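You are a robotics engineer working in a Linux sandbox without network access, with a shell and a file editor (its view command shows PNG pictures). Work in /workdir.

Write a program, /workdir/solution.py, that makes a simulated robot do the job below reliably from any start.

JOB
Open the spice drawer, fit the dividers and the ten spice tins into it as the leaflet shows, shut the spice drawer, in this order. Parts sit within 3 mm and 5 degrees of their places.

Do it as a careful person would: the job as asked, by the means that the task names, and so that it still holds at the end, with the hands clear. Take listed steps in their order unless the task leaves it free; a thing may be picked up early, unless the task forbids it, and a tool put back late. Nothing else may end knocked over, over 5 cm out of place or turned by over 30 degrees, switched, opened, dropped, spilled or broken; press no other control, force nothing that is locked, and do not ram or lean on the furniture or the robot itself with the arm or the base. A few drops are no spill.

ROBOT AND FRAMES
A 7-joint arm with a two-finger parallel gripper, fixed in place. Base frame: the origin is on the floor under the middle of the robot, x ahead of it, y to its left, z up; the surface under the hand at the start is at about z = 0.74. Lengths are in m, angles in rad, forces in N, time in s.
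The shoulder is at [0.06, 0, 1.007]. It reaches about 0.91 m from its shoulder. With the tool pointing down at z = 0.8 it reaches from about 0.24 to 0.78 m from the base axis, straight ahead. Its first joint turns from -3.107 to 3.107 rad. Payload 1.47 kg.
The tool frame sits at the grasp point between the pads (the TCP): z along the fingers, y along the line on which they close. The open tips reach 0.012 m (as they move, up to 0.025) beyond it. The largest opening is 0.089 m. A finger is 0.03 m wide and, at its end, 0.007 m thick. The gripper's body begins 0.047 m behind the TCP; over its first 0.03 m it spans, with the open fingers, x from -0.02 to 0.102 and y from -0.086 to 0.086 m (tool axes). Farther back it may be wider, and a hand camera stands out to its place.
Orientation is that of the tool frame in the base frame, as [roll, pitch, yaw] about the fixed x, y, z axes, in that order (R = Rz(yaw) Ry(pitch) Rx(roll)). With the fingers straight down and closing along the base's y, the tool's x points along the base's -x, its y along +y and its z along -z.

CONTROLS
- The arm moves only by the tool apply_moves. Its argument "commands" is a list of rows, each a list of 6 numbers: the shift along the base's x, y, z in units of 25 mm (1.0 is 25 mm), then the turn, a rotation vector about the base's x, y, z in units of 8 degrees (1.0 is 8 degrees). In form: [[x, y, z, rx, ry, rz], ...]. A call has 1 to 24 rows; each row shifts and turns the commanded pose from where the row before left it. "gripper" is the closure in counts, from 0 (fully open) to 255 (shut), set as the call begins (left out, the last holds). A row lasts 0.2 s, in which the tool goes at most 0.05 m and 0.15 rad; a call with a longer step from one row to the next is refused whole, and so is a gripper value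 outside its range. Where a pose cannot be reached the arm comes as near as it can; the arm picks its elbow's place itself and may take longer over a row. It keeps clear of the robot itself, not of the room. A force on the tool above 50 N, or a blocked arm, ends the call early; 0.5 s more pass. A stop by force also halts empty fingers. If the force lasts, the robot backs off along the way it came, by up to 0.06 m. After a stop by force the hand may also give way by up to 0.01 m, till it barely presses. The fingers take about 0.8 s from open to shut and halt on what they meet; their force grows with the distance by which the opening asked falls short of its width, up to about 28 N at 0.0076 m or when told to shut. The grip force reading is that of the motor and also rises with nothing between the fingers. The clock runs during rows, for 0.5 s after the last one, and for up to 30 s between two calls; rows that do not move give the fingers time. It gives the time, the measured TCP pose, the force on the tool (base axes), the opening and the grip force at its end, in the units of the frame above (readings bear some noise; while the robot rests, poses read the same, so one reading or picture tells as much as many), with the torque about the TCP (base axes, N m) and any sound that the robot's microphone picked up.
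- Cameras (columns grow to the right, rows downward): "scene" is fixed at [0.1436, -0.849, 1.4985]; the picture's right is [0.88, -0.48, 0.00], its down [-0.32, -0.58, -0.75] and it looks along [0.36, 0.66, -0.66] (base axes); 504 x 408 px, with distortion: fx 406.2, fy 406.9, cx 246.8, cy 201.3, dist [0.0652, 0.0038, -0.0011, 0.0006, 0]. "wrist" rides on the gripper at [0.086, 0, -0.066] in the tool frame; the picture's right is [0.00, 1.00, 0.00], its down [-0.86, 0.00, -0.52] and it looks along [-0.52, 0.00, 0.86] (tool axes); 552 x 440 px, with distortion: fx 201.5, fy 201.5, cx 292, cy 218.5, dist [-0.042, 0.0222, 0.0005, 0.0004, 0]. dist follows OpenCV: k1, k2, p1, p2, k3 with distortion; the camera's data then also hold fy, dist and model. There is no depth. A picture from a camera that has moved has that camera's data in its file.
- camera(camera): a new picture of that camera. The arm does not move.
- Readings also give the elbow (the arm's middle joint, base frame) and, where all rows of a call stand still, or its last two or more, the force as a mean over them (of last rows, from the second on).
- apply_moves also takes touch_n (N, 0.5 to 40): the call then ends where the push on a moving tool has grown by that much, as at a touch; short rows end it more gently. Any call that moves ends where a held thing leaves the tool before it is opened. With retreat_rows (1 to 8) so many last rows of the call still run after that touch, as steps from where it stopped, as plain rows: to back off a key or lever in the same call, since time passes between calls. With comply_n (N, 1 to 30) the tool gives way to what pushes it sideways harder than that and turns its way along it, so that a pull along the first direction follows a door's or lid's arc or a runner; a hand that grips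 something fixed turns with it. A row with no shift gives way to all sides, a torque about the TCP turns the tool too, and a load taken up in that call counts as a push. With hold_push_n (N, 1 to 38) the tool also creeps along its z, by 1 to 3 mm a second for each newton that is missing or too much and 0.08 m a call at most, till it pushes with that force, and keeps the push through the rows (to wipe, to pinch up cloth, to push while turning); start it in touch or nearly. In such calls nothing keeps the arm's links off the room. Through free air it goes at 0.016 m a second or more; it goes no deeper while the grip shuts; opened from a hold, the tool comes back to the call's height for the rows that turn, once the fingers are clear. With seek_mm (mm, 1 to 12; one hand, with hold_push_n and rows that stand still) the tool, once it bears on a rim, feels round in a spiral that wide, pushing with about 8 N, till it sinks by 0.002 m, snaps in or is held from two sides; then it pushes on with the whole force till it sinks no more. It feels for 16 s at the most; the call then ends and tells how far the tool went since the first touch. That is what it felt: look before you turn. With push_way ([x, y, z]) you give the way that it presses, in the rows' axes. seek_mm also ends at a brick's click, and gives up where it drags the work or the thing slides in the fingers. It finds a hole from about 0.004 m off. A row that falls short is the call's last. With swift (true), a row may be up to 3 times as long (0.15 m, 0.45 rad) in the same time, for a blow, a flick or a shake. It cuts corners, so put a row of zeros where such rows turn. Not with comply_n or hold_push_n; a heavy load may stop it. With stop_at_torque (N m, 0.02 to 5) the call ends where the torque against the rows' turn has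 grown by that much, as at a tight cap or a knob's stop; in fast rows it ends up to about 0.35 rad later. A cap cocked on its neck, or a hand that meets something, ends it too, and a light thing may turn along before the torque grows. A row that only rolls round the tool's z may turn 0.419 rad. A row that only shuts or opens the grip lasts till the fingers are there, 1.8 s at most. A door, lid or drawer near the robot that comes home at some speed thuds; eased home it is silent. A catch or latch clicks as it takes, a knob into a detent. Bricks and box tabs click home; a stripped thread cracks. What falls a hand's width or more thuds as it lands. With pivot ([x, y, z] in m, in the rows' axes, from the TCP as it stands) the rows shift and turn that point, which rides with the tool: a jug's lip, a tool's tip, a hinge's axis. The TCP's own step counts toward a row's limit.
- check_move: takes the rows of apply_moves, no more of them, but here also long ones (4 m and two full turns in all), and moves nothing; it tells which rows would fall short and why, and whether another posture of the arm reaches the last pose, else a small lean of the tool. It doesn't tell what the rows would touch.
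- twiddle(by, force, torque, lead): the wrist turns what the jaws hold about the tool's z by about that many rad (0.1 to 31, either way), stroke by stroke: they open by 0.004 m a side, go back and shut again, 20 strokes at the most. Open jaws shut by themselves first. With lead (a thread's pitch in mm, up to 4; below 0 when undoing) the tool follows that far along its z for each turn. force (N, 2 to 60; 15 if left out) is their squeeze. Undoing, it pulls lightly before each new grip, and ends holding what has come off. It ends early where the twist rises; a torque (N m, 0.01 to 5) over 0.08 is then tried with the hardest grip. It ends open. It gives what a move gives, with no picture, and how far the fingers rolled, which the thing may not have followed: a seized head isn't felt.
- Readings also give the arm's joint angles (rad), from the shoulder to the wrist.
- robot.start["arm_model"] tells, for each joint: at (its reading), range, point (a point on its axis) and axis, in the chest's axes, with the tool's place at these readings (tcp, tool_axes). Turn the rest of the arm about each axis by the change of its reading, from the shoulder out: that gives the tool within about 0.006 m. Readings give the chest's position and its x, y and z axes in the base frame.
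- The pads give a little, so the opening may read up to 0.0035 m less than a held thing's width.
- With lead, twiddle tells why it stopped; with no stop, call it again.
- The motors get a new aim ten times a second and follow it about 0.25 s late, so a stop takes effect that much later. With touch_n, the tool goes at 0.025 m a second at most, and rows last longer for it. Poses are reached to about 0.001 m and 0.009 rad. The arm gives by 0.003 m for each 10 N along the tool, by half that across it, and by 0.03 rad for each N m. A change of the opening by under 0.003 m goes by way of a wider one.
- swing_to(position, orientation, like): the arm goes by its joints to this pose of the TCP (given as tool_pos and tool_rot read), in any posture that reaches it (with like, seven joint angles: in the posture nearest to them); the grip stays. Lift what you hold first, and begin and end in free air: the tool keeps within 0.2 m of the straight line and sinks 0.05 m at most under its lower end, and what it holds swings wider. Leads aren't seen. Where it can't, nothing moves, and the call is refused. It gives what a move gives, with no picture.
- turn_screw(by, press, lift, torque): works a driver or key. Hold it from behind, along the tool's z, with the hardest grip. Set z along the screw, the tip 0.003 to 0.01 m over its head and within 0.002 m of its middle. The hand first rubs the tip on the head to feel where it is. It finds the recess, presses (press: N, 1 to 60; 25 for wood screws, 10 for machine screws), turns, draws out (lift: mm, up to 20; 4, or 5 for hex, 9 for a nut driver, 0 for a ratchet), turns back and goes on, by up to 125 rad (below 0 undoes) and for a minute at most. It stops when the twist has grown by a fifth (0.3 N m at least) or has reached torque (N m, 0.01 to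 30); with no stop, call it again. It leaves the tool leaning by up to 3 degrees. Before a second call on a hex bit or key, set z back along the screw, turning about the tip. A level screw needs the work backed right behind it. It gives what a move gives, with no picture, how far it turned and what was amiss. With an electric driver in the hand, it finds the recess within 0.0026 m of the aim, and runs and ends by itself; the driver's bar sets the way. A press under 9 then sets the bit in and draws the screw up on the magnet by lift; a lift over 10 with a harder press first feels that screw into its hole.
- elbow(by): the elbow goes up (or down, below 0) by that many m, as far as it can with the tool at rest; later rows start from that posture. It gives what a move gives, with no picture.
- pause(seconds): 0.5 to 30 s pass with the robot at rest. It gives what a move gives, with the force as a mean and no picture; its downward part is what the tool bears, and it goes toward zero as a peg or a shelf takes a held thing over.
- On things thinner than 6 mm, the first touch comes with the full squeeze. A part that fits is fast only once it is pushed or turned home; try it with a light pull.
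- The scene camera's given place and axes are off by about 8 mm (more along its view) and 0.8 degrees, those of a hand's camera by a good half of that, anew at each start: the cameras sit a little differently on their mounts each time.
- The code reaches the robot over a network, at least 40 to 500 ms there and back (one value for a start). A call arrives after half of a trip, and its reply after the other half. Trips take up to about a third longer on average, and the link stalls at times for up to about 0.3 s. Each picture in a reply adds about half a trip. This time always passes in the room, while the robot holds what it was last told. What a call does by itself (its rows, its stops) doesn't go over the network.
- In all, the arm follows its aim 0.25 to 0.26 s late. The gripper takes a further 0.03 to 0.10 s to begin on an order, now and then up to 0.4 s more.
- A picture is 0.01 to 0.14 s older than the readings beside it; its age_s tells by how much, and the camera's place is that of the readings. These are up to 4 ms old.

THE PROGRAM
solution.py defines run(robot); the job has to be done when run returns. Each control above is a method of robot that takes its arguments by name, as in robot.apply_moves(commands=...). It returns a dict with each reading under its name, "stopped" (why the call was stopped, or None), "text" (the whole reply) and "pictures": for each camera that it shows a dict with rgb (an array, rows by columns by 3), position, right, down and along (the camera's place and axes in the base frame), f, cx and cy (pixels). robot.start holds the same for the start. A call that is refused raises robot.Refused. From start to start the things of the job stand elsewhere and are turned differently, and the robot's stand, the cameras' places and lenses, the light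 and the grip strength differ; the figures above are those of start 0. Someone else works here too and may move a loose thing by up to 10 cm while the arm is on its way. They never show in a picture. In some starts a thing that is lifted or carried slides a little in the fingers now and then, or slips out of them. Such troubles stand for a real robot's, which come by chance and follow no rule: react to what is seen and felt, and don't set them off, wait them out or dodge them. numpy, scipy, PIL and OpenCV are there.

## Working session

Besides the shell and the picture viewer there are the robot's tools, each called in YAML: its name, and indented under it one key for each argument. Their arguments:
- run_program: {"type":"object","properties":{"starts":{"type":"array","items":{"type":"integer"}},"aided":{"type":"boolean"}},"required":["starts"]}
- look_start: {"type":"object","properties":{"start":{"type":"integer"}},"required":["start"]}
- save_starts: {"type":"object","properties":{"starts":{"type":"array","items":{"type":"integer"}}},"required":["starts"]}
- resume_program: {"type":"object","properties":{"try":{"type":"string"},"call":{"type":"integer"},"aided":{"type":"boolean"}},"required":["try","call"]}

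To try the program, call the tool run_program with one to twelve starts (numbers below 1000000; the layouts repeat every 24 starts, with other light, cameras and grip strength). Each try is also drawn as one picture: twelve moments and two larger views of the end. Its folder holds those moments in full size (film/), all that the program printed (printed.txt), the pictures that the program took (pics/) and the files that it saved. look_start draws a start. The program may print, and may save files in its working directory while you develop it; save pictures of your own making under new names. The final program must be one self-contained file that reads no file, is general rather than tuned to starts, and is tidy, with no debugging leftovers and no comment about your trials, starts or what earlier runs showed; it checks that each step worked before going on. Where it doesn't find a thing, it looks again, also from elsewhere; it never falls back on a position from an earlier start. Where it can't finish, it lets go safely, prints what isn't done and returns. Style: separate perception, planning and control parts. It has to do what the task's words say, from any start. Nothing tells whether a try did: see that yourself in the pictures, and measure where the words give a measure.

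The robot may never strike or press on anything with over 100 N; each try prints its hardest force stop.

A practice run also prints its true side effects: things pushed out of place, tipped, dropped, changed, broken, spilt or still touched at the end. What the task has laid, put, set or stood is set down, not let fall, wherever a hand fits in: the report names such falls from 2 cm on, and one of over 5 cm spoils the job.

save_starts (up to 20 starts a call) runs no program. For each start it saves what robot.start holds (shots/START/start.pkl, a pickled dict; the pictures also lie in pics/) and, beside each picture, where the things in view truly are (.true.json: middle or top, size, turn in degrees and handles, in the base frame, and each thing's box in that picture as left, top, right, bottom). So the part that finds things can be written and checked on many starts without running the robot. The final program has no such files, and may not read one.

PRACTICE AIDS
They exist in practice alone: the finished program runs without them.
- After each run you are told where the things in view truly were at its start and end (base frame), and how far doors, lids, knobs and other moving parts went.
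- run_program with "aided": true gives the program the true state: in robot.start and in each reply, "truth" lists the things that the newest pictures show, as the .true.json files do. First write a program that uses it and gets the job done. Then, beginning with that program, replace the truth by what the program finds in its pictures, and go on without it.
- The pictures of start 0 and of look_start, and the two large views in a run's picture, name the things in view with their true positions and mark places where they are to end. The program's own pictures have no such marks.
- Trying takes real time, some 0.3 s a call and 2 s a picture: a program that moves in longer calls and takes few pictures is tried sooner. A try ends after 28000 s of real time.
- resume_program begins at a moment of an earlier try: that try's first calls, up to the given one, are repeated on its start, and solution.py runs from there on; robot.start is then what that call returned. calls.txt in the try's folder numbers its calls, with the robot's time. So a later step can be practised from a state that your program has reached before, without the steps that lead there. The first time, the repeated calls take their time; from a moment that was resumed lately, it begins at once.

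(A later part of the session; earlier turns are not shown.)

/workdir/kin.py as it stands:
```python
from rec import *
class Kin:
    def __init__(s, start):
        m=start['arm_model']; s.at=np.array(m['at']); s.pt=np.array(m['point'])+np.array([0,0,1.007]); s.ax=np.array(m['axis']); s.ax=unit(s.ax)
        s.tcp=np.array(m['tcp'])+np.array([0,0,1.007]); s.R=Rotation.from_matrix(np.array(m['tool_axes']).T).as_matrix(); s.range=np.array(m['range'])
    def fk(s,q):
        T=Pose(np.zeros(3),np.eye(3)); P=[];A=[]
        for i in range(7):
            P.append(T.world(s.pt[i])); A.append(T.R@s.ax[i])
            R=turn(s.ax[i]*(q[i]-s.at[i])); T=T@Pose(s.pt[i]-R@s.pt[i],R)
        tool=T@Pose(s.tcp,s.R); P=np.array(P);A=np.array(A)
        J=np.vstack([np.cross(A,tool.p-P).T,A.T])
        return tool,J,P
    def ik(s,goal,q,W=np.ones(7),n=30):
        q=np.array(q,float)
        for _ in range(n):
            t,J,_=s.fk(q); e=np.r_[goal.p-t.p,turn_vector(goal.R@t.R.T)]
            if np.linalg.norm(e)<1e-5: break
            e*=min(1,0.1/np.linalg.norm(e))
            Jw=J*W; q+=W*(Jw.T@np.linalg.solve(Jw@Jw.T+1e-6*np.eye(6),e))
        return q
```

```bash
cd /workdir && sed -n 381,710p src/b_see.py
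```

```text
def lid_colour(views, top, white, solids=()):
    points = top + disc(0.75 * TIN_RADIUS)
    samples = np.vstack([view.colours(points)[view.sees(points, solids)] for view in views])
    return np.median(samples, 0) / white if len(samples) > 8 else np.full(3, 9.0)


def search_lids(views, plane, solids):
    """Round outlines of a lid's size on a plane, as (score, middle)."""
    rim, angles = circle(TIN_RADIUS - 0.0005, 72)
    total, weight = 0.0, 0.0
    for view in views:
        directions, seen = plane.edge_field(view, solids, 0.012)
        sight = view.eye - plane.points
        sharpness = np.abs(sight[..., 2]) / (sight ** 2).sum(-1) ** 1.5
        sharpness *= plane.mean_over(seen, rim) > 0.6
        total += sharpness * plane.agreement(directions, rim, angles)
        weight += sharpness * plane.mean_over(seen, rim)
    return plane.peaks(total / (weight + 0.2), 0.02, 0.45)[:30]


def tin_outline(eye):
    """What the eye sees of a tin's two rims and of its sides, in the tin's frame."""
    rim, angles = circle(TIN_RADIUS - 0.0005)
    tangents = np.column_stack([-np.sin(angles), np.cos(angles), 0 * angles])
    facing = rim @ eye > 1.5 * TIN_RADIUS ** 2
    parts = []
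    for end in (TIN_HEIGHT / 2 - 0.0004, 0.0004 - TIN_HEIGHT / 2):
        shown = facing | (eye[2] / end > 1)
        parts.append((rim[shown] + end * Z, tangents[shown]))
    if facing.any():
        seam = TIN_HEIGHT / 2 - LID_HEIGHT
        parts.append(lines(rod_outline((0, 0, 0.004 - TIN_HEIGHT / 2), (0, 0, seam - 0.003), BODY_RADIUS, eye)
                           + rod_outline((0, 0, seam + 0.001), (0, 0, TIN_HEIGHT / 2 - 0.002), TIN_RADIUS - 0.0002, eye), 0.003))
    return tuple(np.vstack(part) for part in zip(*parts))


def locate_tins(views, plane, names, white, solids):
    """The poses of those named tins whose lids lie on the plane."""
    tins, costs = [], []
    for score, top in search_lids(views, plane, solids):
        near = sorted((view for view in views if view.sees(top[None], solids)[0]), key=lambda view: np.linalg.norm(view.eye - top))[:2]
        if near:
            others = [tin_solid(other) for other in tins if np.linalg.norm(other.p - top) < 0.15]
            pose, fit = fit_pose(near, Pose.upright(*(top - TIN_HEIGHT / 2 * Z)), tin_outline, (0.004, 0.004, 0, 0, 0, 0),
                                 (4, 3, 2), solids + others)
            if fit.support > 0.5 and score + fit.support > 1.25 and all(np.linalg.norm(pose.p - other.p) > 0.042 for other in tins):
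                colour = lid_colour(near, pose.p + TIN_HEIGHT / 2 * Z, white, solids)
                tins.append(pose)
                costs.append([colour_miss(colour, name) + 4 * max(1.6 - score - fit.support, 0) for name in TIN_COLOURS])
    if not tins:
        return {}
    costs, all_names = np.array(costs), list(TIN_COLOURS)
    return {all_names[j]: tins[i] for i, j in zip(*linear_sum_assignment(np.minimum(costs, 8)))
            if costs[i, j] < 6.5 and all_names[j] in names}


# ======================================================================================
# Perception: dividers and their rack
# ======================================================================================

def woodiness(colours, white):
    """From 0 to 1, how much each colour looks like a divider's."""
    red, green, blue = np.moveaxis(np.maximum(colours, 1) / white, -1, 0)
    return (np.clip((0.82 - blue / red) / 0.15, 0, 1) * np.clip((blue / red - 0.22) / 0.1, 0, 1)
            * np.clip((0.17 - np.abs(green / red - 0.8)) / 0.06, 0, 1) * np.clip((red - 0.25) / 0.15, 0, 1))


def search_rack(view, plane, filled, yaws, white, solids):
    """Find the rack by the dividers in its filled slots (slot: length). Gives its frame and a score up to 1."""
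    upper, lower = (plane.points + (z - plane.frame.p[2]) * Z for z in (RACK_FLOOR + HIGH - 0.001, RACK_TOP + 0.004))
    wood = np.minimum(*(woodiness(view.colours(points), white) * view.sees(points, solids) for points in (upper, lower)))

    def pattern(slots, start, end, aside):
        return lines([((s * (length / 2 * start[0] + start[1]), (slot - 2) * RACK_PITCH + y, 0),
                       (s * (length / 2 * end[0] + end[1]), (slot - 2) * RACK_PITCH + y, 0))
                      for slot, length in slots.items() for s in (-1, 1) for y in aside], plane.step)[0]

    next_slots = {min(filled) - 1: SHORT, max(filled) + 1: SHORT}
    patterns = [(1.0, pattern(filled, (0, 0), (1, 0), (-0.0015, 0.0015))), (-0.4, pattern(filled, (0, 0), (1, 0), (-0.013, 0.013))),
                (-0.4, pattern(filled, (1, 0.002), (1, 0.022), (0,))), (-0.4, pattern(next_slots, (0, 0), (1, 0), (0,)))]
    return plane.best_pose(yaws, lambda R: sum(weight * plane.mean_over(wood, offsets @ R.T) for weight, offsets in patterns))


def wood_view(view, white):
    """The view with wood made to stand out, and shadows played down."""
    red, _, blue = np.eye(3) * white.mean() / white
    return view.mixed(np.column_stack([1.5 * (red - blue), np.full(3, 0.07), np.zeros(3)]))


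def divider_outline(length, eye):
    """A divider's outer edges as the eye sees them, and the near lips of the notches on top of the long one."""
    x, y, z = length / 2, THICK / 2, HIGH / 2
    notches = [(k - 1.5) * GUIDE_PITCH for k in range(4)] if length == LONG else []
    stops = [-x, *(at + s * NOTCH / 2 for at in notches for s in (-1, 1)), x]
    along = [((a + 0.001, s * y, z), (b - 0.001, s * y, z)) for a, b in zip(stops[::2], stops[1::2]) for s in (-1, 1)]
    upright = [((e * x, s * y, 0.002 - z), (e * x, s * y, z - 0.002)) for e in (-1, 1) for s in (-1, 1)]
    lips = [(at + np.sign(eye[0] - at) * NOTCH / 2, z) for at in notches]
    ends = [(e * x, -z if e * eye[0] > x else z) for e in (-1, 1)]
    across = [((at, -0.5 * y, level), (at, 0.5 * y, level)) for at, level in lips + ends]
    return tuple(np.vstack(part) for part in zip(lines(along, 0.005), lines(upright, 0.005), lines(across, 0.0003)))


def fit_standing_divider(views, guess, length, solids):
    """Fit an upright divider whose height is known and whose place is known to a few millimetres."""
    fits = [fit_pose(views, guess.shifted(along * guess.R[:, 0]), partial(divider_outline, length), (0.004, 0.003, 0, 0, 0, 0.03),
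                     (6, 4, 3, 2), solids, partial(divider_solid, length=length)) for along in (0, -0.006, 0.006)]
    return best_of(fits)


def rack_outline(eye):
    """The ends and top edges of the rack's ribs, and the rim of its base."""
    edges = [edge for slot in range(5) for s in (-1, 1) for edge in np.array(
        rectangle((-RACK_HALF[0], RACK_HALF[0]), 0.0027, RACK_TOP)) + ((slot - 2) * RACK_PITCH + s * (RIB_PAIR / 2 - 0.0027)) * Y]
    return lines(edges + rectangle((-RACK_HALF[0], RACK_HALF[0]), RACK_HALF[1], RACK_FLOOR), 0.004)


def search_bare_rack(view, plane, yaws, white, solids):
    """Find the rack as a black patch of its size. Gives its frame and a score up to 1."""
    points = plane.points + (RACK_FLOOR + 0.003 - plane.frame.p[2]) * Z
    black = ((view.colours(points) / white).mean(-1) < 0.6) & view.sees(points, solids)
    inside = np.array(list(product(np.linspace(-1, 1, 23) * RACK_HALF[0], np.linspace(-1, 1, 43) * RACK_HALF[1], [0])))
    around = np.vstack([lines(rectangle((-RACK_HALF[0] - d, RACK_HALF[0] + d), RACK_HALF[1] + d, 0), plane.step)[0]
                        for d in (0.003, 0.007, 0.011)])
    return plane.best_pose(yaws, lambda R: plane.mean_over(black, inside @ R.T) - plane.mean_over(black, around @ R.T))


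def locate_rack(view, plane, yaws, filled, white, solids):
    """The rack's frame, by its dividers if it holds any, and a score up to 1."""
    spread, reaches = (0.004, 0.004, 0, 0, 0, 0.03), (5, 3, 2, 2)
    if not filled:
        rough, score = search_bare_rack(view, plane, yaws, white, solids)
        return fit_pose([view], rough, rack_outline, spread, reaches, solids)[0], score

    def outline(eye):
        slots = [(rack_slot(Pose.upright(0, 0), slot).p, length) for slot, length in filled.items()]
        parts = [(divider_outline(length, eye - at), at) for at, length in slots]
        return np.vstack([points + at for (points, _), at in parts]), np.vstack([tangents for (_, tangents), _ in parts])

    rough, score = search_rack(view, plane, filled, yaws, white, solids)
    return fit_pose([wood_view(view, white)], rough, outline, spread, reaches, solids)[0], score


# ======================================================================================
# Perception: parts that have fallen, and may lie any way
# ======================================================================================

class Silhouette:
    """A picture's votes, from -1 to 1, on whether each pixel shows a part that is not accounted for."""

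    def __init__(self, view, likeness, background, lookalikes):
        self.view, self.eye, self.rays = view, view.eye, view.rays()
        behind, alike = (reduce(np.minimum, (solid.depth(self.eye, self.rays) for solid in solids)) for solids in (background, lookalikes))
        self.free = np.minimum(behind, alike)
        explained = ndimage.binary_dilation(((alike < behind) | np.isinf(behind)).reshape(likeness.shape), iterations=3)
        self.votes = (np.minimum(2 * likeness - 1, ~explained) * view.usable).ravel()

    def votes_at(self, points):
        pixels = self.view.pixel_numbers(points)
        return self.votes[pixels] * (np.linalg.norm(points - self.eye, axis=1) < self.free[pixels])

    def cropped(self, solid, pixels):
        """Only the pixels that look at this solid, and no more than so many."""
        kept = np.flatnonzero((solid.depth(self.eye, self.rays) < np.inf) & (self.votes != 0))
        kept, part = np.random.default_rng(0).permutation(kept)[:pixels], copy(self)
        part.rays, part.free, part.votes = self.rays[kept], self.free[kept], self.votes[kept]
        return part

    def votes_for(self, solid):
        return self.votes[solid.depth(self.eye, self.rays) < self.free]


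def visual_hull(silhouettes, near):
    """The points round a place that no picture votes against, and that two or more vote for."""
    floor = Plane(Pose.upright(*near[:2], TABLE_Z), (-0.3, 0.3), (-0.3, 0.3), 0.003).points.reshape(-1, 3)
    layers = []
    for height in np.arange(0.002, 0.17, 0.004):
        votes = np.array([silhouette.votes_at(floor + height * Z) for silhouette in silhouettes])
        layers.append(floor[(votes.min(0) > -0.35) & (votes.sum(0) > 1.5)] + height * Z)
    return np.vstack(layers)


def main_line(points, half_length, radius):
    """A frame whose x runs through the rod-shaped space of this size that holds most of the points."""
    pairs = points[np.random.default_rng(0).integers(len(points), size=(300, 2))]
    best = np.zeros(len(points), bool)
    for start, end in pairs:
        offsets = points - (start + end) / 2
        along = offsets @ unit(end - start)
        inside = (np.abs(along) < 1.2 * half_length) & ((offsets ** 2).sum(1) - along ** 2 < radius ** 2)
        best = inside if inside.sum() > best.sum() else best
    middle = points[best].mean(0)
    axis = np.linalg.svd(points[best] - middle, full_matrices=False)[2][0]
    aside = unit(np.cross(Z, axis))
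    return Pose(middle, np.column_stack([axis, aside, np.cross(axis, aside)]))


def climb(score, pose, steps, scales):
    """Shift and turn a pose by ever smaller steps while its score rises; gives the score and the pose."""
    best = score(pose)
    for scale in scales:
        before = -np.inf
        while best > before:
            before = best
            for step in np.vstack([steps, -steps]) * scale:
                best, pose = max((best, pose), (score(pose.nudged(step)), pose.nudged(step)), key=lambda pair: pair[0])
    return best, pose


def votes_near(silhouettes, solid_at, region, pixels):
    """A function that gives the votes for a solid at any pose within a region."""
    crops = [silhouette.cropped(region, pixels) for silhouette in silhouettes]
    return lambda pose: np.concatenate([crop.votes_for(solid_at(pose)) for crop in crops])


def levelled(pose, axes):
    """The pose turned till the steepest of these of its axes stands vertical, if that takes only a little."""
    swing = min((turn_onto(s * pose.R[:, k], Z) for k in axes for s in (1, -1)), key=np.linalg.norm)
    return Pose(pose.p, turn(swing) @ pose.R) if np.linalg.norm(swing) < 0.13 else pose


def notch_points(length):
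    spots, level = ([(k - 1.5) * GUIDE_PITCH for k in range(4)], 1) if length == LONG else ([0.0], -1)
    return np.array([(spot + x, 0, level * z) for spot in spots for x in (-0.0015, 0, 0.0015) for z in np.arange(0.004, 0.019, 0.002)])


def locate_fallen_divider(views, near, length, white, backdrop):
    """The pose of a divider that lies somewhere near a point, or None, and whether that is more than a glimpse."""
    silhouettes = [Silhouette(view, woodiness(cv2.GaussianBlur(view.rgb, (0, 0), 0.6), white), *backdrop) for view in views]
    hull = visual_hull(silhouettes, near)
    if len(hull) < 30:
        return None, False
    rough = main_line(hull, length / 2, HIGH * 0.6)
    votes = votes_near(silhouettes, partial(divider_solid, length=length), Box(rough, (0.8 * length, HIGH, HIGH)), 9000)
    steps = np.diag([1, 1, 1, 2 / HIGH, 2 / length, 2 / length])
    _, pose = max((climb(lambda pose: votes(pose).sum(), rough.nudged((0, 0, 0, roll, 0, 0)), steps, (0.008, 0.004, 0.002, 0.001, 0.0005))
                   for roll in np.radians(np.arange(0, 180, 30))), key=lambda pair: pair[0])
    if votes(pose).sum() < 0.45 * max(len(votes(pose)), 300):
        return rough, False
    score, level = climb(lambda pose: votes(pose).sum(), levelled(pose, (1, 2)), steps[:3], (0.001, 0.0005))
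    pose = level if score > 0.96 * votes(pose).sum() else pose
    return min((pose, pose.nudged((0, 0, 0, np.pi, 0, 0))), key=lambda way: np.mean(
        [silhouette.votes_at(way.world(notch_points(length))) for silhouette in silhouettes]) - 0.6 * way.R[2, 2]), True


def tin_likeness(colours, name):
    """From 0 to 1, how much each relative colour looks like a tin's, in light or in shade."""
    def hue(colour):
        return np.log((colour[..., ::2] + 0.02) / (colour[..., 1:2] + 0.02))

    colours, own = np.maximum(colours, 0.01), np.array(TIN_COLOURS[name])
    size, light = np.linalg.norm(hue(own)), colours.mean(-1) / own.mean()
    depth = np.clip(hue(colours) @ hue(own) / size, np.maximum(0.65 * size / np.maximum(light, 1) ** 1.5, 0.08), 1.3 * size)
    miss = np.linalg.norm(hue(colours) - depth[..., None] * hue(own) / size, axis=-1) / (0.02 / colours.mean(-1) + 0.17 * depth)
    return np.clip(2.5 - 2 * miss, 0, 1) * np.clip(7 - light / 0.3, 0, 1) * np.clip(light / 0.2 - 1, 0, 1)


def lid_evidence(views, pose, name, white, solids):
    """How clearly the seam and the colour of the end that z points to mark it as the lid."""
    seams, ends = [0.0], []
    for view in views:
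        eye, rim = pose.local(view.eye), circle(TIN_RADIUS - 0.0003)[0]
        rings = pose.world(rim + (TIN_HEIGHT / 2 - LID_HEIGHT + np.arange(-7, 8) * 0.0005)[:, None, None] * Z)
        shown = (unit(eye - rim) * unit(rim)).sum(1) * view.sees(rings[7], solids) > 0.45
        if shown.sum() > 3:
            light = np.median(np.log(view.colours(rings[:, shown]).mean(-1).clip(5)), 1)
            seams.append((light[4:-4] - np.maximum(light[:-8], light[8:])).max())
        end = pose.world(disc(0.75 * TIN_RADIUS) + TIN_HEIGHT / 2 * Z)
        if unit(eye - TIN_HEIGHT / 2 * Z)[2] > 0.25:
            ends += list(tin_likeness(view.colours(end) / white, name)[view.sees(end, solids)] - 0.4)
    return 5 * max(seams) + sum(ends) / (len(ends) + 20)


def locate_fallen_tin(views, near, name, white, backdrop, solids):
    """The pose of a tin that stands or lies somewhere near a point, or None, and whether that is more than a glimpse."""
    silhouettes = [Silhouette(view, 0.3 + 0.7 * tin_likeness(cv2.GaussianBlur(view.rgb, (0, 0), 1.0) / white, name), *backdrop) for view in views]
    hull = visual_hull(silhouettes, near)
    if len(hull) < 30:
        return None, False
    rough = Pose.upright(*main_line(hull, TIN_HEIGHT / 2, TIN_RADIUS).p)
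    votes = votes_near(silhouettes, tin_solid, Box(rough, [TIN_HEIGHT] * 3), 2000)
    around = [solid for solid in solids if solid.distance(rough.p) < TIN_HEIGHT]

    def score(pose):
        return votes(pose).sum() - 2e4 * max(0.02 - clearance(pose.p, around), 0)

    tilts = [0 * Z] + [tilt * heading(k * step) for tilt, step in ((0.8, np.pi / 2), (np.pi / 2, np.pi / 4)) for k in range(4)]
    matches = [climb(score, rough.nudged((0, 0, 0, *tilt)), np.diag([1, 1, 1, 40, 40, 0])[:5], (0.008, 0.004, 0.002)) for tilt in tilts]
    fits = [fit_pose(views, pose.nudged((0, 0, 0, flip, 0, 0)), tin_outline, (0.005, 0.005, 0.005, 0.2, 0.2, 0), (8, 6, 4, 3, 2, 2), solids)
            for _, pose in sorted(matches, key=lambda pair: -pair[0])[:6] for flip in (0, np.pi)]
    pose, fit = max(fits, key=lambda pair: pair[1].support * pair[1].count / (pair[1].count + 40))
    way = max((pose, pose.nudged((0, 0, 0, np.pi, 0, 0))), key=lambda way: lid_evidence(views, way, name, white, solids) + 0.2 * way.R[2, 2])
    DEBUG[:] = len(hull), fit.support, fit.count, votes(pose).mean(), [lid_evidence(views, q, name, white, solids) for q in (way, way.nudged((0, 0, 0, np.pi, 0, 0)))], silhouettes, max(matches,key=lambda m:m[0])[1]
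    return levelled(way, (2,)), fit.support > 0.66 and fit.count > 100
DEBUG = []


# ======================================================================================
# Perception: the leaflet
# ======================================================================================

def read_plan(view, cabinet, white):
    """The tins' names from the leaflet's view from above, back row first and left to right, or None."""
    plane = Plane(leaflet_frame(cabinet), (-0.12, 0.36), (-0.24, 0.09), 0.001)
    directions, _ = plane.edge_field(view, faint=0.015)
    grid = np.array([((column - 2) * PLAN_PITCH, (row - 0.5) * PLAN_PITCH, 0) for row in range(2) for column in range(5)])
    best = (-1.0, None, None)
    for scale in np.arange(0.7, 1.41, 0.035):
        rim, angles = circle(0.37 * PLAN_PITCH * scale)
        roundness = cv2.GaussianBlur(plane.agreement(directions, rim, angles), (0, 0), 1.0)
        for skew in np.radians(np.arange(-8, 8.1, 2)):
            spots = scale * grid @ turn(skew * Z).T
            score = plane.mean_over(roundness, spots)
            if score.max() > best[0]:
                best = (score.max(), plane.points.reshape(-1, 3)[score.argmax()] + spots @ plane.frame.R.T, scale)
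    score, spots, scale = best
    patch = disc(0.22 * PLAN_PITCH * scale) @ plane.frame.R.T
    colours = np.array([np.median(view.colours(spot + patch), 0) for spot in spots]) / white
    colours *= np.mean(list(TIN_COLOURS.values())) / colours.mean()
    names = list(TIN_COLOURS)
    costs = np.column_stack([colour_miss(colours, name) for name in names])
    rows, columns = linear_sum_assignment(costs)
    clear = score > 0.3 and costs[rows, columns].max() < 6 and view.sees(spots).all()
    return [names[k] for k in columns] if clear else None
```

```bash
cd /workdir && cat ed.py && cat mock.py && cat fin.py && ls runs | tail -30 && ls runs/012_start0* | head -30
```

```text
def sub(f, old, new):
    s=open(f).read(); assert s.count(old)==1, (f, old[:80], s.count(old)); open(f,'w').write(s.replace(old,new))
def between(f, start, end, new):
    s=open(f).read(); assert s.count(start)==1, (f,start,s.count(start)); i=s.index(start); j=s.index(end,i+len(start)) if end else len(s); open(f,'w').write(s[:i]+new+s[j:])
A,B,C,D,J='src/a_base.py','src/b_see.py','src/c_plan.py','src/d_control.py','src/e_job.py'
"""kinematic dry run of the whole job on all layouts: postures, joint limits, clearances"""
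from kin import *
import lib, sys, os
from t10 import true_world
S=load_rec('010_start46')[0][2]; K=Kin(S)
class Bot:
    Refused=KeyError
    def __init__(s):
        s.q=np.array(S['joint angles']); s.cmd=K.fk(s.q)[0]; s.w=.089; s.start={**S,**s.state()}; s.log=[]; s.job=None; s.tag=''; s.t=0; s.calls=0; s.hold=0
    def state(s,stopped=None):
        t=K.fk(s.q)[0]
        return {'tool_pos':t.p,'tool_rot':Rotation.from_matrix(t.R).as_euler('xyz'),'width':s.w,'wrist_force':[0,0,0],'wrist_torque':[0,0,0],'joint angles':s.q,'elbow':K.fk(s.q)[2][3],'stopped':stopped}
    def apply_moves(s,commands,gripper=None,touch_n=None):
        s.calls+=1; s.t+=.8
        if gripper is not None: s.w=max(.089*(1-gripper/255),s.hold if gripper==255 else 0)
        obst=s.job.world.obstacles() if s.job else []
        for c in commands:
            c=np.array(c); assert np.linalg.norm(c[:3])*.025<=.05 and np.linalg.norm(c[3:])*np.radians(8)<=.15,(c,s.tag)
            s.t+=max(.2,np.linalg.norm(c[:3]) if touch_n else 0)
            for h in range(2):
                s.cmd=Pose(s.cmd.p+c[:3]*.0125,turn(c[3:]*np.radians(4))@s.cmd.R); s.q=K.ik(s.cmd,s.q)
                t=K.fk(s.q)[0]; lim=np.minimum(s.q-K.range[:,0],K.range[:,1]-s.q)
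                pts=t.world(hand_points(round(s.w,3))); near=[o for o in obst if np.linalg.norm(o.pose.p-t.p)<np.linalg.norm(o.half)+.2 and not s.own(o,t)]
                clear=min([o.distance(pts).min() for o in near]+[pts[:,2].min()-TABLE_Z])
                s.log.append((s.tag,s.q[5],abs(unit(np.cross(Z,wrist_joints(t)[1]-SHOULDER))@(K.fk(s.q)[2][3]-SHOULDER)),lim.min(),lim.argmin(),np.linalg.norm(t.p-s.cmd.p),clear))
        return s.state()
    def own(s,o,t): return o.distance(t.world((0,0,.018))[None])[0]<.03 and s.tag.split('/')[-1] in ('take','set_tin_down','slide_drawer','press_home','insert_divider','ease_in','drag_rack','fit_divider','place_tin','park_tin','take_fallen','take_stray','take_racked') or (s.job.arm.gripped and isinstance(o,Cylinder) and np.linalg.norm(o.pose.p-s.src)<.002)
    def swing_to(s,position,orientation,like):
        s.cmd=Pose(np.array(position),Rotation.from_euler('xyz',orientation).as_matrix()); s.q=K.ik(s.cmd,like,n=60); s.log.append(('SWING '+s.tag,1,0,1,0,0,1)); return s.state()
F=lib.Fit(np.zeros(1),1.,100)
class MJ(Job):
    def find_cabinet(s): s.go_home(); [s.look_from(*x) for x in CABINET_VIEWS]
    def read_leaflet(s): s.look_from(*LEAFLET_VIEWS[0]); s.plan=list(TIN_COLOURS)
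    def find_tins(s,n,v=()): v or [s.look_from(*x) for x in TIN_VIEWS]
    def spot_rack(s,*a): return True
    def spot_tin(s,name,w): s.arm.robot.src=s.world.tins[name].p; return True
    def check_slide(s,*a): pass
    def see_held_divider(s,h,l): return h
    def take(s,g,width,*a):
        s.arm.robot.hold=width; r=Job.take(s,g,width,*a); s.arm.robot.hold=0; return r
    def press_home(s,p): Job.press_home(s,p); return True
    def find_stray(s,stray): s.look_round(stray.pose.p)
    def take_fallen(s,stray,g,width,o):
        s.arm.robot.hold=width; Job.take_fallen(s,stray,g,width,o); s.arm.robot.hold=0
    def turn_up(s,h,l): s.arm.robot.hold=THICK; return Job.turn_up(s,h,l)
    def fit_divider(s,i):
        w=s.world
        if os.environ.get('DROP') and i in (0,4):
            slot=max(w.racked); st=Stray(rack_slot(w.rack,slot).nudged((0.0,0.005,-0.005,np.pi/2*(1 if k%2 else -1),0,0)),w.racked.pop(slot)); w.strays.append(st)
        if not os.environ.get('DROP') or i in (0,4): Job.fit_divider(s,i)
        else: w.racked.pop(max(w.racked)); w.fitted.add(i)
    def check_contents(s): [s.look_from(*x) for x in DRAWER_VIEWS[1:2]]
lib.calibrate=lambda a,b,cab,slide,*r:(cab,slide,F)
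lib.fit_standing_divider=lambda v,g,*a:(g,F); lib.wood_view=lambda v,w:v; lib.fit_held=lambda v,g,*a,**k:(g,F)
class V:
    def votes_for(s,x): return np.ones(3)
lib.wood_silhouette=lambda v,*a:v
def look(s): v=V(); v.tool=s.pose; s.robot.t+=.5; return v
Arm.look=look
def tagged(n,f):
    def g(s,*a,**k):
        b=s.arm.robot; old=b.tag; b.tag=old+'/'+n+(f'({a[0]})' if a and isinstance(a[0],str) and not old.count('(') else '') if n not in('rise',) else old
        try: return f(s,*a,**k)
        finally: b.tag=old
    return g
for n,f in list(vars(Job).items()):
    if callable(f) and n!='__init__': setattr(Job,n,tagged(n,f))
for k in map(int,sys.argv[1:]):
    b=Bot(); b.src=np.zeros(3); j=MJ(b); j.world=true_world(k); b.job=j; err=''
    try:
        for f in (j.survey,j.make_way,j.open_drawer,j.fit_dividers,j.fit_tins,j.shut_drawer,j.return_rack,j.withdraw)[:4 if os.environ.get('DROP') else 9]: f()
    except Unfinished as e: err=str(e)
    L=b.log; m=lambda i,f:f(L,key=lambda l:l[i]); sh=lambda l:l[0][-50:]
    print(k,err,f't {b.t:.0f} calls {b.calls} swings',[l[0] for l in L if l[0].startswith('SWING')][1:],f'\n   q6 {m(1,min)[1]:.2f} {sh(m(1,min))} | q3 {m(2,max)[2]:.2f} {sh(m(2,max))} | lim {m(3,min)[3]:.2f} j{m(3,min)[4]+1} {sh(m(3,min))} | miss {m(5,max)[5]*1e3:.1f} {sh(m(5,max)) if m(5,max)[5]>.001 else ""}')
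    w={}
    for l in L:
        if l[6]<.004 and not l[0].endswith(('place_tin/set_tin_down','shut_drawer/slide_drawer','press_home')): w[l[0]]=min(w.get(l[0],1),l[6])
    print('   tight',{a[-45:]:round(float(v)*1e3,1) for a,v in w.items()},flush=True)
import sys,re,numpy as np
from lib import *
for f in sys.argv[1:]:
    L=[l for l in open(f+'/dev.txt') if l.startswith('FINAL')]
    if not L: continue
    D=Pose.upright(0,0); out=[]; names=list(TIN_COLOURS)
    for l in L[-15:]:
        m=re.match(r'FINAL (.*) \[(.*)\] (\S+) (\S+)',l); p=np.array(m[2].split(),float)
        if 'tin' in m[1]: e=p-cell_place(D,names.index(m[1][:-4])).p*1e3
        else: e=min((p-q.p*1e3 for q,_ in divider_places(D)),key=np.linalg.norm)
        out.append(f"{m[1][:3]}({e[0]:.1f},{e[1]:.1f},{e[2]:.0f};{m[3]})")
    print(f[-8:],len(L),' '.join(out))
010_start22
010_start46
011_start22
011_start46
011_start70
011_start94
012_start118
012_start24
012_start28
012_start30
012_start32
012_start33
012_start35
012_start37
012_start39
012_start42
012_start44
012_start47
013_start1
013_start10
013_start12
013_start14
013_start16
013_start17
013_start19
013_start2
013_start21
013_start3
013_start5
013_start7ls: cannot access 'runs/012_start0*': No such file or directory
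```

```bash
cd /workdir && ls runs/012_start24 | head -30; cat runs/012_start24/printed.txt; for r in runs/012*; do echo $r $(tail -n 2 $r/printed.txt | head -1 | cut -c1-120); grep -c "locate_rack" $r/dev.txt; done; grep -h "locate_rack" runs/012_start3[0-3]/dev.txt | head -40
```

```text
calls.txt
dev.txt
film
film.png
pics
printed.txt
rec.pkl
solution.py
state_104.txt
state_121.txt
state_140.txt
state_162.txt
state_179.txt
state_205.txt
state_231.txt
state_245.txt
state_259.txt
state_272.txt
state_285.txt
state_312.txt
state_326.txt
state_339.txt
state_352.txt
state_365.txt
state_379.txt
state_89.txt
Done: look over the table
Done: clear the drawer's way
Done: open the drawer
Done: fit the dividers
Done: fit the tins
Done: shut the drawer
Done: put the rack back
calls 380
runs/012_start118 Done: put the rack back
6
runs/012_start24 Done: put the rack back
7
runs/012_start28 Done: put the rack back
10
runs/012_start30 Stopped, as a divider cannot be grasped. Not done: fit the dividers; fit the tins; shut the drawer; put the rack back
7
runs/012_start32 Done: put the rack back
11
runs/012_start33 Stopped, as a divider could not be fitted. Not done: fit the dividers; fit the tins; shut the drawer; put the rack back
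4
runs/012_start35 Stopped, as a divider could not be fitted. Not done: fit the dividers; fit the tins; shut the drawer; put the rack back
9
runs/012_start37 Stopped, as no sight of: sumac. Not done: clear the drawer's way; open the drawer; fit the dividers; fit the tins; shut
1
runs/012_start39 Stopped, as a divider could not be fitted. Not done: fit the dividers; fit the tins; shut the drawer; put the rack back
6
runs/012_start42 Stopped, as a divider could not be fitted. Not done: fit the dividers; fit the tins; shut the drawer; put the rack back
4
runs/012_start44 Stopped, as the cinnamon tin could not be gripped. Not done: clear the drawer's way; open the drawer; fit the dividers;
3
runs/012_start47 Done: put the rack back
8
      = locate_rack P[ 53.  707.6   0. ]y59.7 0.64 (2.5s)
        = locate_rack P[ 54.  707.6   0. ]y59.6 0.49 (0.9s)
        = locate_rack P[ 54.  707.5   0. ]y59.6 0.66 (0.8s)
        = locate_rack P[ 53.8 707.2   0. ]y59.5 0.76 (0.8s)
        = locate_rack P[ 53.8 707.3   0. ]y59.6 0.80 (0.8s)
        = locate_rack P[ 53.7 707.4   0. ]y59.5 0.96 (0.7s)
        = locate_rack P[ 29.4 666.3   0. ]y59.5 0.87 (0.7s)
      = locate_rack P[525.5 211.8   0. ]y-0.5 0.62 (2.5s)
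      = locate_rack P[525.1 211.5   0. ]y-0.5 0.63 (1.0s)
      = locate_rack P[547.6 289.4   0. ]y-0.6 0.65 (0.9s)
        = locate_rack P[547.6 288.7   0. ]y-0.5 0.58 (0.8s)
        = locate_rack P[548.  288.5   0. ]y-0.5 0.64 (0.8s)
        = locate_rack P[548.1 288.9   0. ]y-0.5 0.59 (0.8s)
        = locate_rack P[548.2 288.8   0. ]y-0.6 0.69 (0.7s)
        = locate_rack P[547.9 288.8   0. ]y-0.7 0.88 (0.7s)
      = locate_rack P[552. 283.   0.]y-1.1 0.87 (0.5s)
      = locate_rack P[552.1 288.7   0. ]y-0.5 0.82 (0.5s)
      = locate_rack P[525.7 212.6   0. ]y-0.2 0.86 (0.5s)
      = locate_rack P[ 34.2 663.7   0. ]y34.5 0.74 (2.4s)
      = locate_rack P[ 33.9 663.4   0. ]y34.4 0.58 (0.9s)
      = locate_rack P[  4.7 703.8   0. ]y46.2 0.62 (1.0s)
        = locate_rack P[  5.1 703.8   0. ]y46.2 0.59 (0.8s)
```

```bash
cd /workdir && tail -n 32 runs/012_start30/dev.txt | cut -c1-220; echo; tail -n 25 runs/012_start37/dev.txt | cut -c1-260; echo; tail -n 30 runs/012_start44/dev.txt | cut -c1-220
```

```text
      #166 t346 to [304.2 371.9 808.9] err [ 0.2 -0.5  4.1] [0.1 0.  0. ] F[-1.0, -0.2, 0.7] T[-0.01, 0.04, 0.01] w6.1 q3 0.21 q7 0.24 short divider in tool [32.   0.2 31. ] tilt 0 STOP row 15: the force on the tool chan
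    < insert_divider True
    > press_home  #166
      #168 t349 to [304.2 371.8 841.3] err [-0.4 -0.8  0.3] [ 0.2 -0.1  0. ] F[-0.2, 0.7, 1.0] T[0.01, 0.04, -0.01] w17.7 q3 0.22 q7 0.22 
      #170 t353 to [304.1 371.7 820.3] err [0.2 0.4 5.9] [0.1 0.  0. ] F[0.6, 0.7, -0.1] T[-0.04, 0.0, 0.0] w0.0 q3 0.22 q7 0.23 STOP row 8: the force on the tool changed by
      #171 t354 to [304.1 371.7 866.2] err [-0.   1.  -0.1] [0.1 0.  0. ] F[-0.7, 0.1, 0.1] T[-0.01, 0.01, 0.0] w0.0 q3 0.23 q7 0.21 
    < press_home True
  > fit_divider 4 #171
    > take_divider 0 #171
      #172 t357 to [110.5 638.  856.7] err [-0.9 -1.3 -0.2] [ 0.   0.  -0.1] F[-0.2, 0.1, 1.8] T[0.0, -0.01, 0.0] w28.1 q3 0.37 q7 0.61 
      > spot_rack . P[ 53.8 707.3   0. ]y59.6 #173
        = locate_rack P[ 53.7 707.4   0. ]y59.5 0.96 (0.7s)
      < spot_rack True
      = fit_standing_divider moved [ 0. -0.  0.] 0.0 sup 0.97 err[ 0.1 -0.2  0. ] (0.1s)
      > take P[110.3 638.  796.7]y59.5 0.0060 0.0280 #173
        #174 t360 to [110.3 638.  826.7] err [ 1.  -0.4 -1. ] [ 0.   0.  -0.1] F[-0.1, -0.5, 0.3] T[0.0, -0.03, 0.0] w28.1 q3 0.36 q7 0.61 
        #175 t363 to [110.3 638.  796.7] err [ 1.5 -3.5 -0.8] [ 0.   0.  -0.1] F[-0.2, 0.6, -0.9] T[-0.01, 0.0, -0.02] w28.1 q3 0.35 q7 0.62 
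        #176 t364 to [110.3 638.  796.7] err [-0.3  0.8  1.4] [ 0.   0.  -0.1] F[0.3, -0.7, -0.2] T[0.02, 0.03, 0.0] w28.1 q3 0.35 q7 0.62 
      < take True
    < take_divider P[30.7  0.6 29.7]y180.0
    #178 t367 to [110.2 638.3 822.1] err [-0.5  2.2 -0. ] [ 0.   0.  -0.1] F[-0.3, -1.0, -0.8] T[0.02, 0.02, -0.04] w6.1 q3 0.36 q7 0.62 short divider in tool [30.6 -0.3 30.1] tilt 1 
    > insert_divider 4 P[30.7  0.6 29.7]y180.0 #178
      #181 t372 to [349.2 327.2 899.7] err [-203.4  265.7   16.6] [ 0.1 -0.2 12.1] F[-0.13, -0.05, -0.28] T[-0.03, -0.02, 0.0] w16.2 q3 0.39 q7 0.56 
    > take_divider 0 #181
      #182 t374 to [110.3 638.  856.7] err [ 2.4 -1.6 -0.3] [-0.2  0.  -0.2] F[0.3, -0.1, 1.0] T[-0.01, 0.02, -0.02] w28.0 q3 0.38 q7 0.60 
      > spot_rack . P[ 53.7 707.4   0. ]y59.5 #183
        = locate_rack P[ 29.4 666.3   0. ]y59.5 0.87 (0.7s)
      < spot_rack True
      = fit_standing_divider moved [-0. -0.  0.] 0.0 sup 0.81 err[3.8 6.7 1. ] (0.1s)
    > take_divider 0 #183
> withdraw  #183
  #184 t377 to [ 112.7  636.4 1030. ] err [-1.3 -1.4  2.4] [ 0.1  0.1 -0. ] F[0.1, -1.3, -0.3] T[0.02, 0.05, 0.01] w28.0 q3 0.39 q7 0.56 

      #98 t224 to [567.1 388.8 871.1] err [ 0.4 -0.7  1.3] [ 0.1  0.1 -0.1] F[-0.6, 0.2, -0.1] T[-0.03, 0.01, -0.01] w54.1 q3 -0.14 q7 -1.76 
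    < set_tin_down True
  > find_tins [paprika,basil,salt,sumac] #98
    > look_from -0.0900 -0.0600 1.0000 3.1416 #98
      #99 t229 to [ 416.4   69.8 1000. ] err [-0.7  2.5 -0.8] [ 0.2  0.1 -0.1] F[-0.1, -0.52, -0.37] T[-0.01, 0.04, 0.01] w89.1 q3 -0.36 q7 0.34 
    > look_from -0.0600 -0.3800 1.0000 2.5000 #100
      #101 t232 to [ 446.3 -250.2 1000. ] err [-0.1  0.8 -1.3] [ 0.1  0.  -0.1] F[0.28, -0.78, 0.31] T[-0.02, -0.05, -0.01] w89.1 q3 -0.85 q7 0.12 
    > look_from 0.0600 -0.3600 1.0000 1.5708 #102
      #103 t236 to [ 566.3 -230.2 1000. ] err [-1.7 -1.2  0. ] [0.1 0.  0.1] F[0.34, -0.22, -0.01] T[0.01, -0.01, -0.01] w89.1 q3 -0.87 q7 0.93 
    = locate_tins poppy seed err[ 0.1 -0.3  0. ] salt err[-0.  -1.3  0. ] mint err[-0.8 -0.6  0. ] turmeric err[ 0.2 -0.7  0. ] basil err[ 0.2 -0.6  0. ] curry err[ 0.8 -0.3  0. ] cinnamon err[-0.1 -0.3  0. ] paprika err[-0.1 -0.2  0. ] (2.7s)
    > look_from -0.1000 0.3000 1.0000 3.1416 #104
      #105 t243 to [ 406.5  429.8 1000. ] err [0.8 0.4 0.1] [ 0.  -0.1 -0.3] F[-0.21, 0.61, -0.02] T[-0.01, 0.04, 0.02] w89.1 q3 -0.26 q7 0.85 
    = locate_tins poppy seed err[ 0.1 -0.3  0. ] salt err[-0.  -1.3  0. ] mint err[-0.8 -0.6  0. ] turmeric err[ 0.2 -0.7  0. ] basil err[ 0.2 -0.6  0. ] curry err[ 0.4 -0.3  0. ] paprika err[-0.1 -0.2  0. ] cinnamon err[ 0.  -0.5  0. ] (3.2s)
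    > look_from -0.1200 -0.2000 0.9500 1.5708 #106
      #107 t250 to [386.4 -70.2 950. ] err [-0.9 -0.4  2.1] [ 0.1  0.3 -0.1] F[0.7, 0.0, 0.0] T[0.03, 0.01, 0.03] w89.1 q3 -0.64 q7 1.67 
    > look_from -0.1500 -0.5000 0.9500 2.3000 #108
      #109 t253 to [ 356.3 -370.2  950. ] err [ 0.8 -0.4 -0.1] [ 0.3 -0.   0. ] F[0.0, 0.4, 0.3] T[-0.04, 0.01, 0.03] w89.1 q3 -1.54 q7 0.40 
    = locate_tins poppy seed err[ 0.1 -0.3  0. ] mint err[-0.4 -0.7  0. ] salt err[-0.3 -1.   0. ] basil err[ 0.1 -0.3  0. ] turmeric err[ 0.1 -0.7  0. ] paprika err[-0.3 -0.4  0. ] pepper err[-0.5 -1.1  0. ] curry err[ 0.4 -0.3  0. ] cinnamon err[ 0.  -0.5  0
    > look_from 0.1200 -0.3000 0.9800 1.2000 #110
      > go_home  #110
        #111 t259 to [ 357.1 -370.6 1040. ] err [ 0.5  0.8 -0.3] [-0.1 -0.1  0. ] F[0.6, 0.1, 0.8] T[-0.06, 0.05, -0.01] w89.1 q3 -1.40 q7 0.34 
      #113 t267 to [ 626.3 -170.2  980. ] err [1.  0.8 0.5] [ 0.   0.1 -0.1] F[0.4, -0.4, -0.5] T[-0.02, 0.02, -0.01] w89.1 q3 -0.37 q7 1.56 
    = locate_tins poppy seed err[ 0.1 -0.2  0. ] mint err[-0.4 -0.7  0. ] salt err[-0.3 -1.   0. ] basil err[ 0. -0.  0.] turmeric err[ 0.1 -0.7  0. ] paprika err[-0.3 -0.4  0. ] pepper err[-0.5 -1.1  0. ] curry err[ 0.4 -0.3  0. ] cinnamon err[ 0.1 -0.6  0. ]
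> withdraw  #114
  #115 t273 to [ 627.3 -169.4 1030. ] err [-0.8  1.   0.2] [-0.  -0.1 -0. ] F[0.3, 0.8, -0.3] T[0.02, -0.01, 0.0] w89.1 q3 -0.37 q7 1.57 

          #91 t188 to [ 497.1 -349.7 1000. ] err [0.1 2.5 0.2] [0.1 0.  0. ] F[0.25, -0.76, 0.14] T[-0.01, -0.02, -0.01] w88.8 q3 -0.72 q7 -0.19 
        > look_from 0.0600 -0.3600 1.0000 1.5708 #92
          #93 t191 to [ 617.  -329.6 1000. ] err [-1.6 -1.7 -1.6] [ 0.1 -0.1  0. ] F[-1.2, -0.8, 0.6] T[0.0, 0.0, 0.01] w88.8 q3 -0.73 q7 0.82 
        = locate_tins paprika err[0.5 0.6 0. ] curry err[0.5 0.2 0. ] poppy seed err[0.6 0.4 0. ] salt err[-0. -0.  0.] mint err[0.7 1.1 0. ] turmeric err[0.8 0.9 0. ] sumac err[0.9 0.7 0. ] pepper err[-0.7  1.2  0. ] ba
      #95 t198 to [ 565.7 -159.   870.7] err [-0.9  1.8  1.1] [ 0.  -0.3  0.1] F[1.2, 0.7, 0.8] T[-0.04, 0.01, 0.01] w64.0 q3 -0.52 q7 -0.41 
      > spot_tin cinnamon 0.1500 #95
        = locate_tins  (0.2s)
      < spot_tin False
      > find_tins [paprika,basil,salt,sumac] #96
        > look_from -0.0900 -0.0600 1.0000 3.1416 #96
          #97 t201 to [ 466.6  -29.8 1000. ] err [-0.  -1.1 -0.1] [-0.1 -0.2  0. ] F[-0.59, 0.22, 0.18] T[-0.04, 0.02, -0.03] w88.7 q3 -0.43 q7 0.02 
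        > look_from -0.0600 -0.3800 1.0000 2.5000 #98
          #99 t204 to [ 497.1 -349.7 1000. ] err [-0.5  1.8 -0.9] [ 0.  -0.  -0.2] F[-0.03, -0.55, -0.12] T[0.0, 0.03, 0.0] w88.7 q3 -0.74 q7 -0.20 
        > look_from 0.0600 -0.3600 1.0000 1.5708 #100
          #101 t207 to [ 617.  -329.6 1000. ] err [-1.  -0.6 -0.3] [0.1 0.  0.1] F[0.34, 0.05, -0.05] T[0.03, -0.01, 0.01] w88.7 q3 -0.78 q7 0.80 
        = locate_tins paprika err[0.6 0.5 0. ] curry err[0.7 0.3 0. ] poppy seed err[0.8 0.4 0. ] salt err[ 0.2 -0.1  0. ] mint err[0.8 0.8 0. ] turmeric err[0.9 0.8 0. ] sumac err[0.9 0.6 0. ] pepper err[-0.7  0.8  0. ]
      #103 t214 to [ 565.8 -159.2  870.7] err [ 0.8 -1.8 -1. ] [-0.1 -0.1  0.1] F[-0.5, 0.3, -1.1] T[0.03, -0.02, -0.02] w63.9 q3 -0.59 q7 -0.44 
      > spot_tin cinnamon 0.1500 #103
        = locate_tins  (0.2s)
      < spot_tin False
      > find_tins [paprika,basil,salt,sumac] #104
        > look_from -0.0900 -0.0600 1.0000 3.1416 #104
          #105 t217 to [ 466.6  -29.8 1000. ] err [-1.2  0.7 -1. ] [-0.2  0.1  0. ] F[-0.48, 0.66, -0.31] T[0.05, 0.0, 0.0] w88.8 q3 -0.43 q7 0.03 
        > look_from -0.0600 -0.3800 1.0000 2.5000 #106
          #107 t220 to [ 497.1 -349.7 1000. ] err [-0.6 -1.   2.4] [-0.1 -0.1 -0. ] F[0.08, -0.14, 0.34] T[-0.02, 0.01, -0.03] w88.8 q3 -0.81 q7 -0.22 
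        > look_from 0.0600 -0.3600 1.0000 1.5708 #108
          #109 t223 to [ 617.  -329.6 1000. ] err [1.9 0.3 0.7] [-0.1  0.1  0.1] F[-0.5, 0.0, 1.0] T[-0.03, -0.01, -0.02] w88.8 q3 -0.80 q7 0.81 
        = locate_tins paprika err[0.6 0.4 0. ] curry err[0.8 0.3 0. ] poppy seed err[0.6 0.4 0. ] salt err[ 0.1 -0.1  0. ] mint err[0.6 0.5 0. ] turmeric err[0.8 0.8 0. ] sumac err[0.9 0.5 0. ] pepper err[-0.6  1.1  0. ]
> withdraw  #110
  #111 t227 to [ 618.9 -329.3 1030. ] err [0.4 0.3 0. ] [-0.1 -0.1  0.1] F[-0.1, 0.1, 0.3] T[0.0, 0.03, -0.02] w88.8 q3 -0.78 q7 0.83 
```

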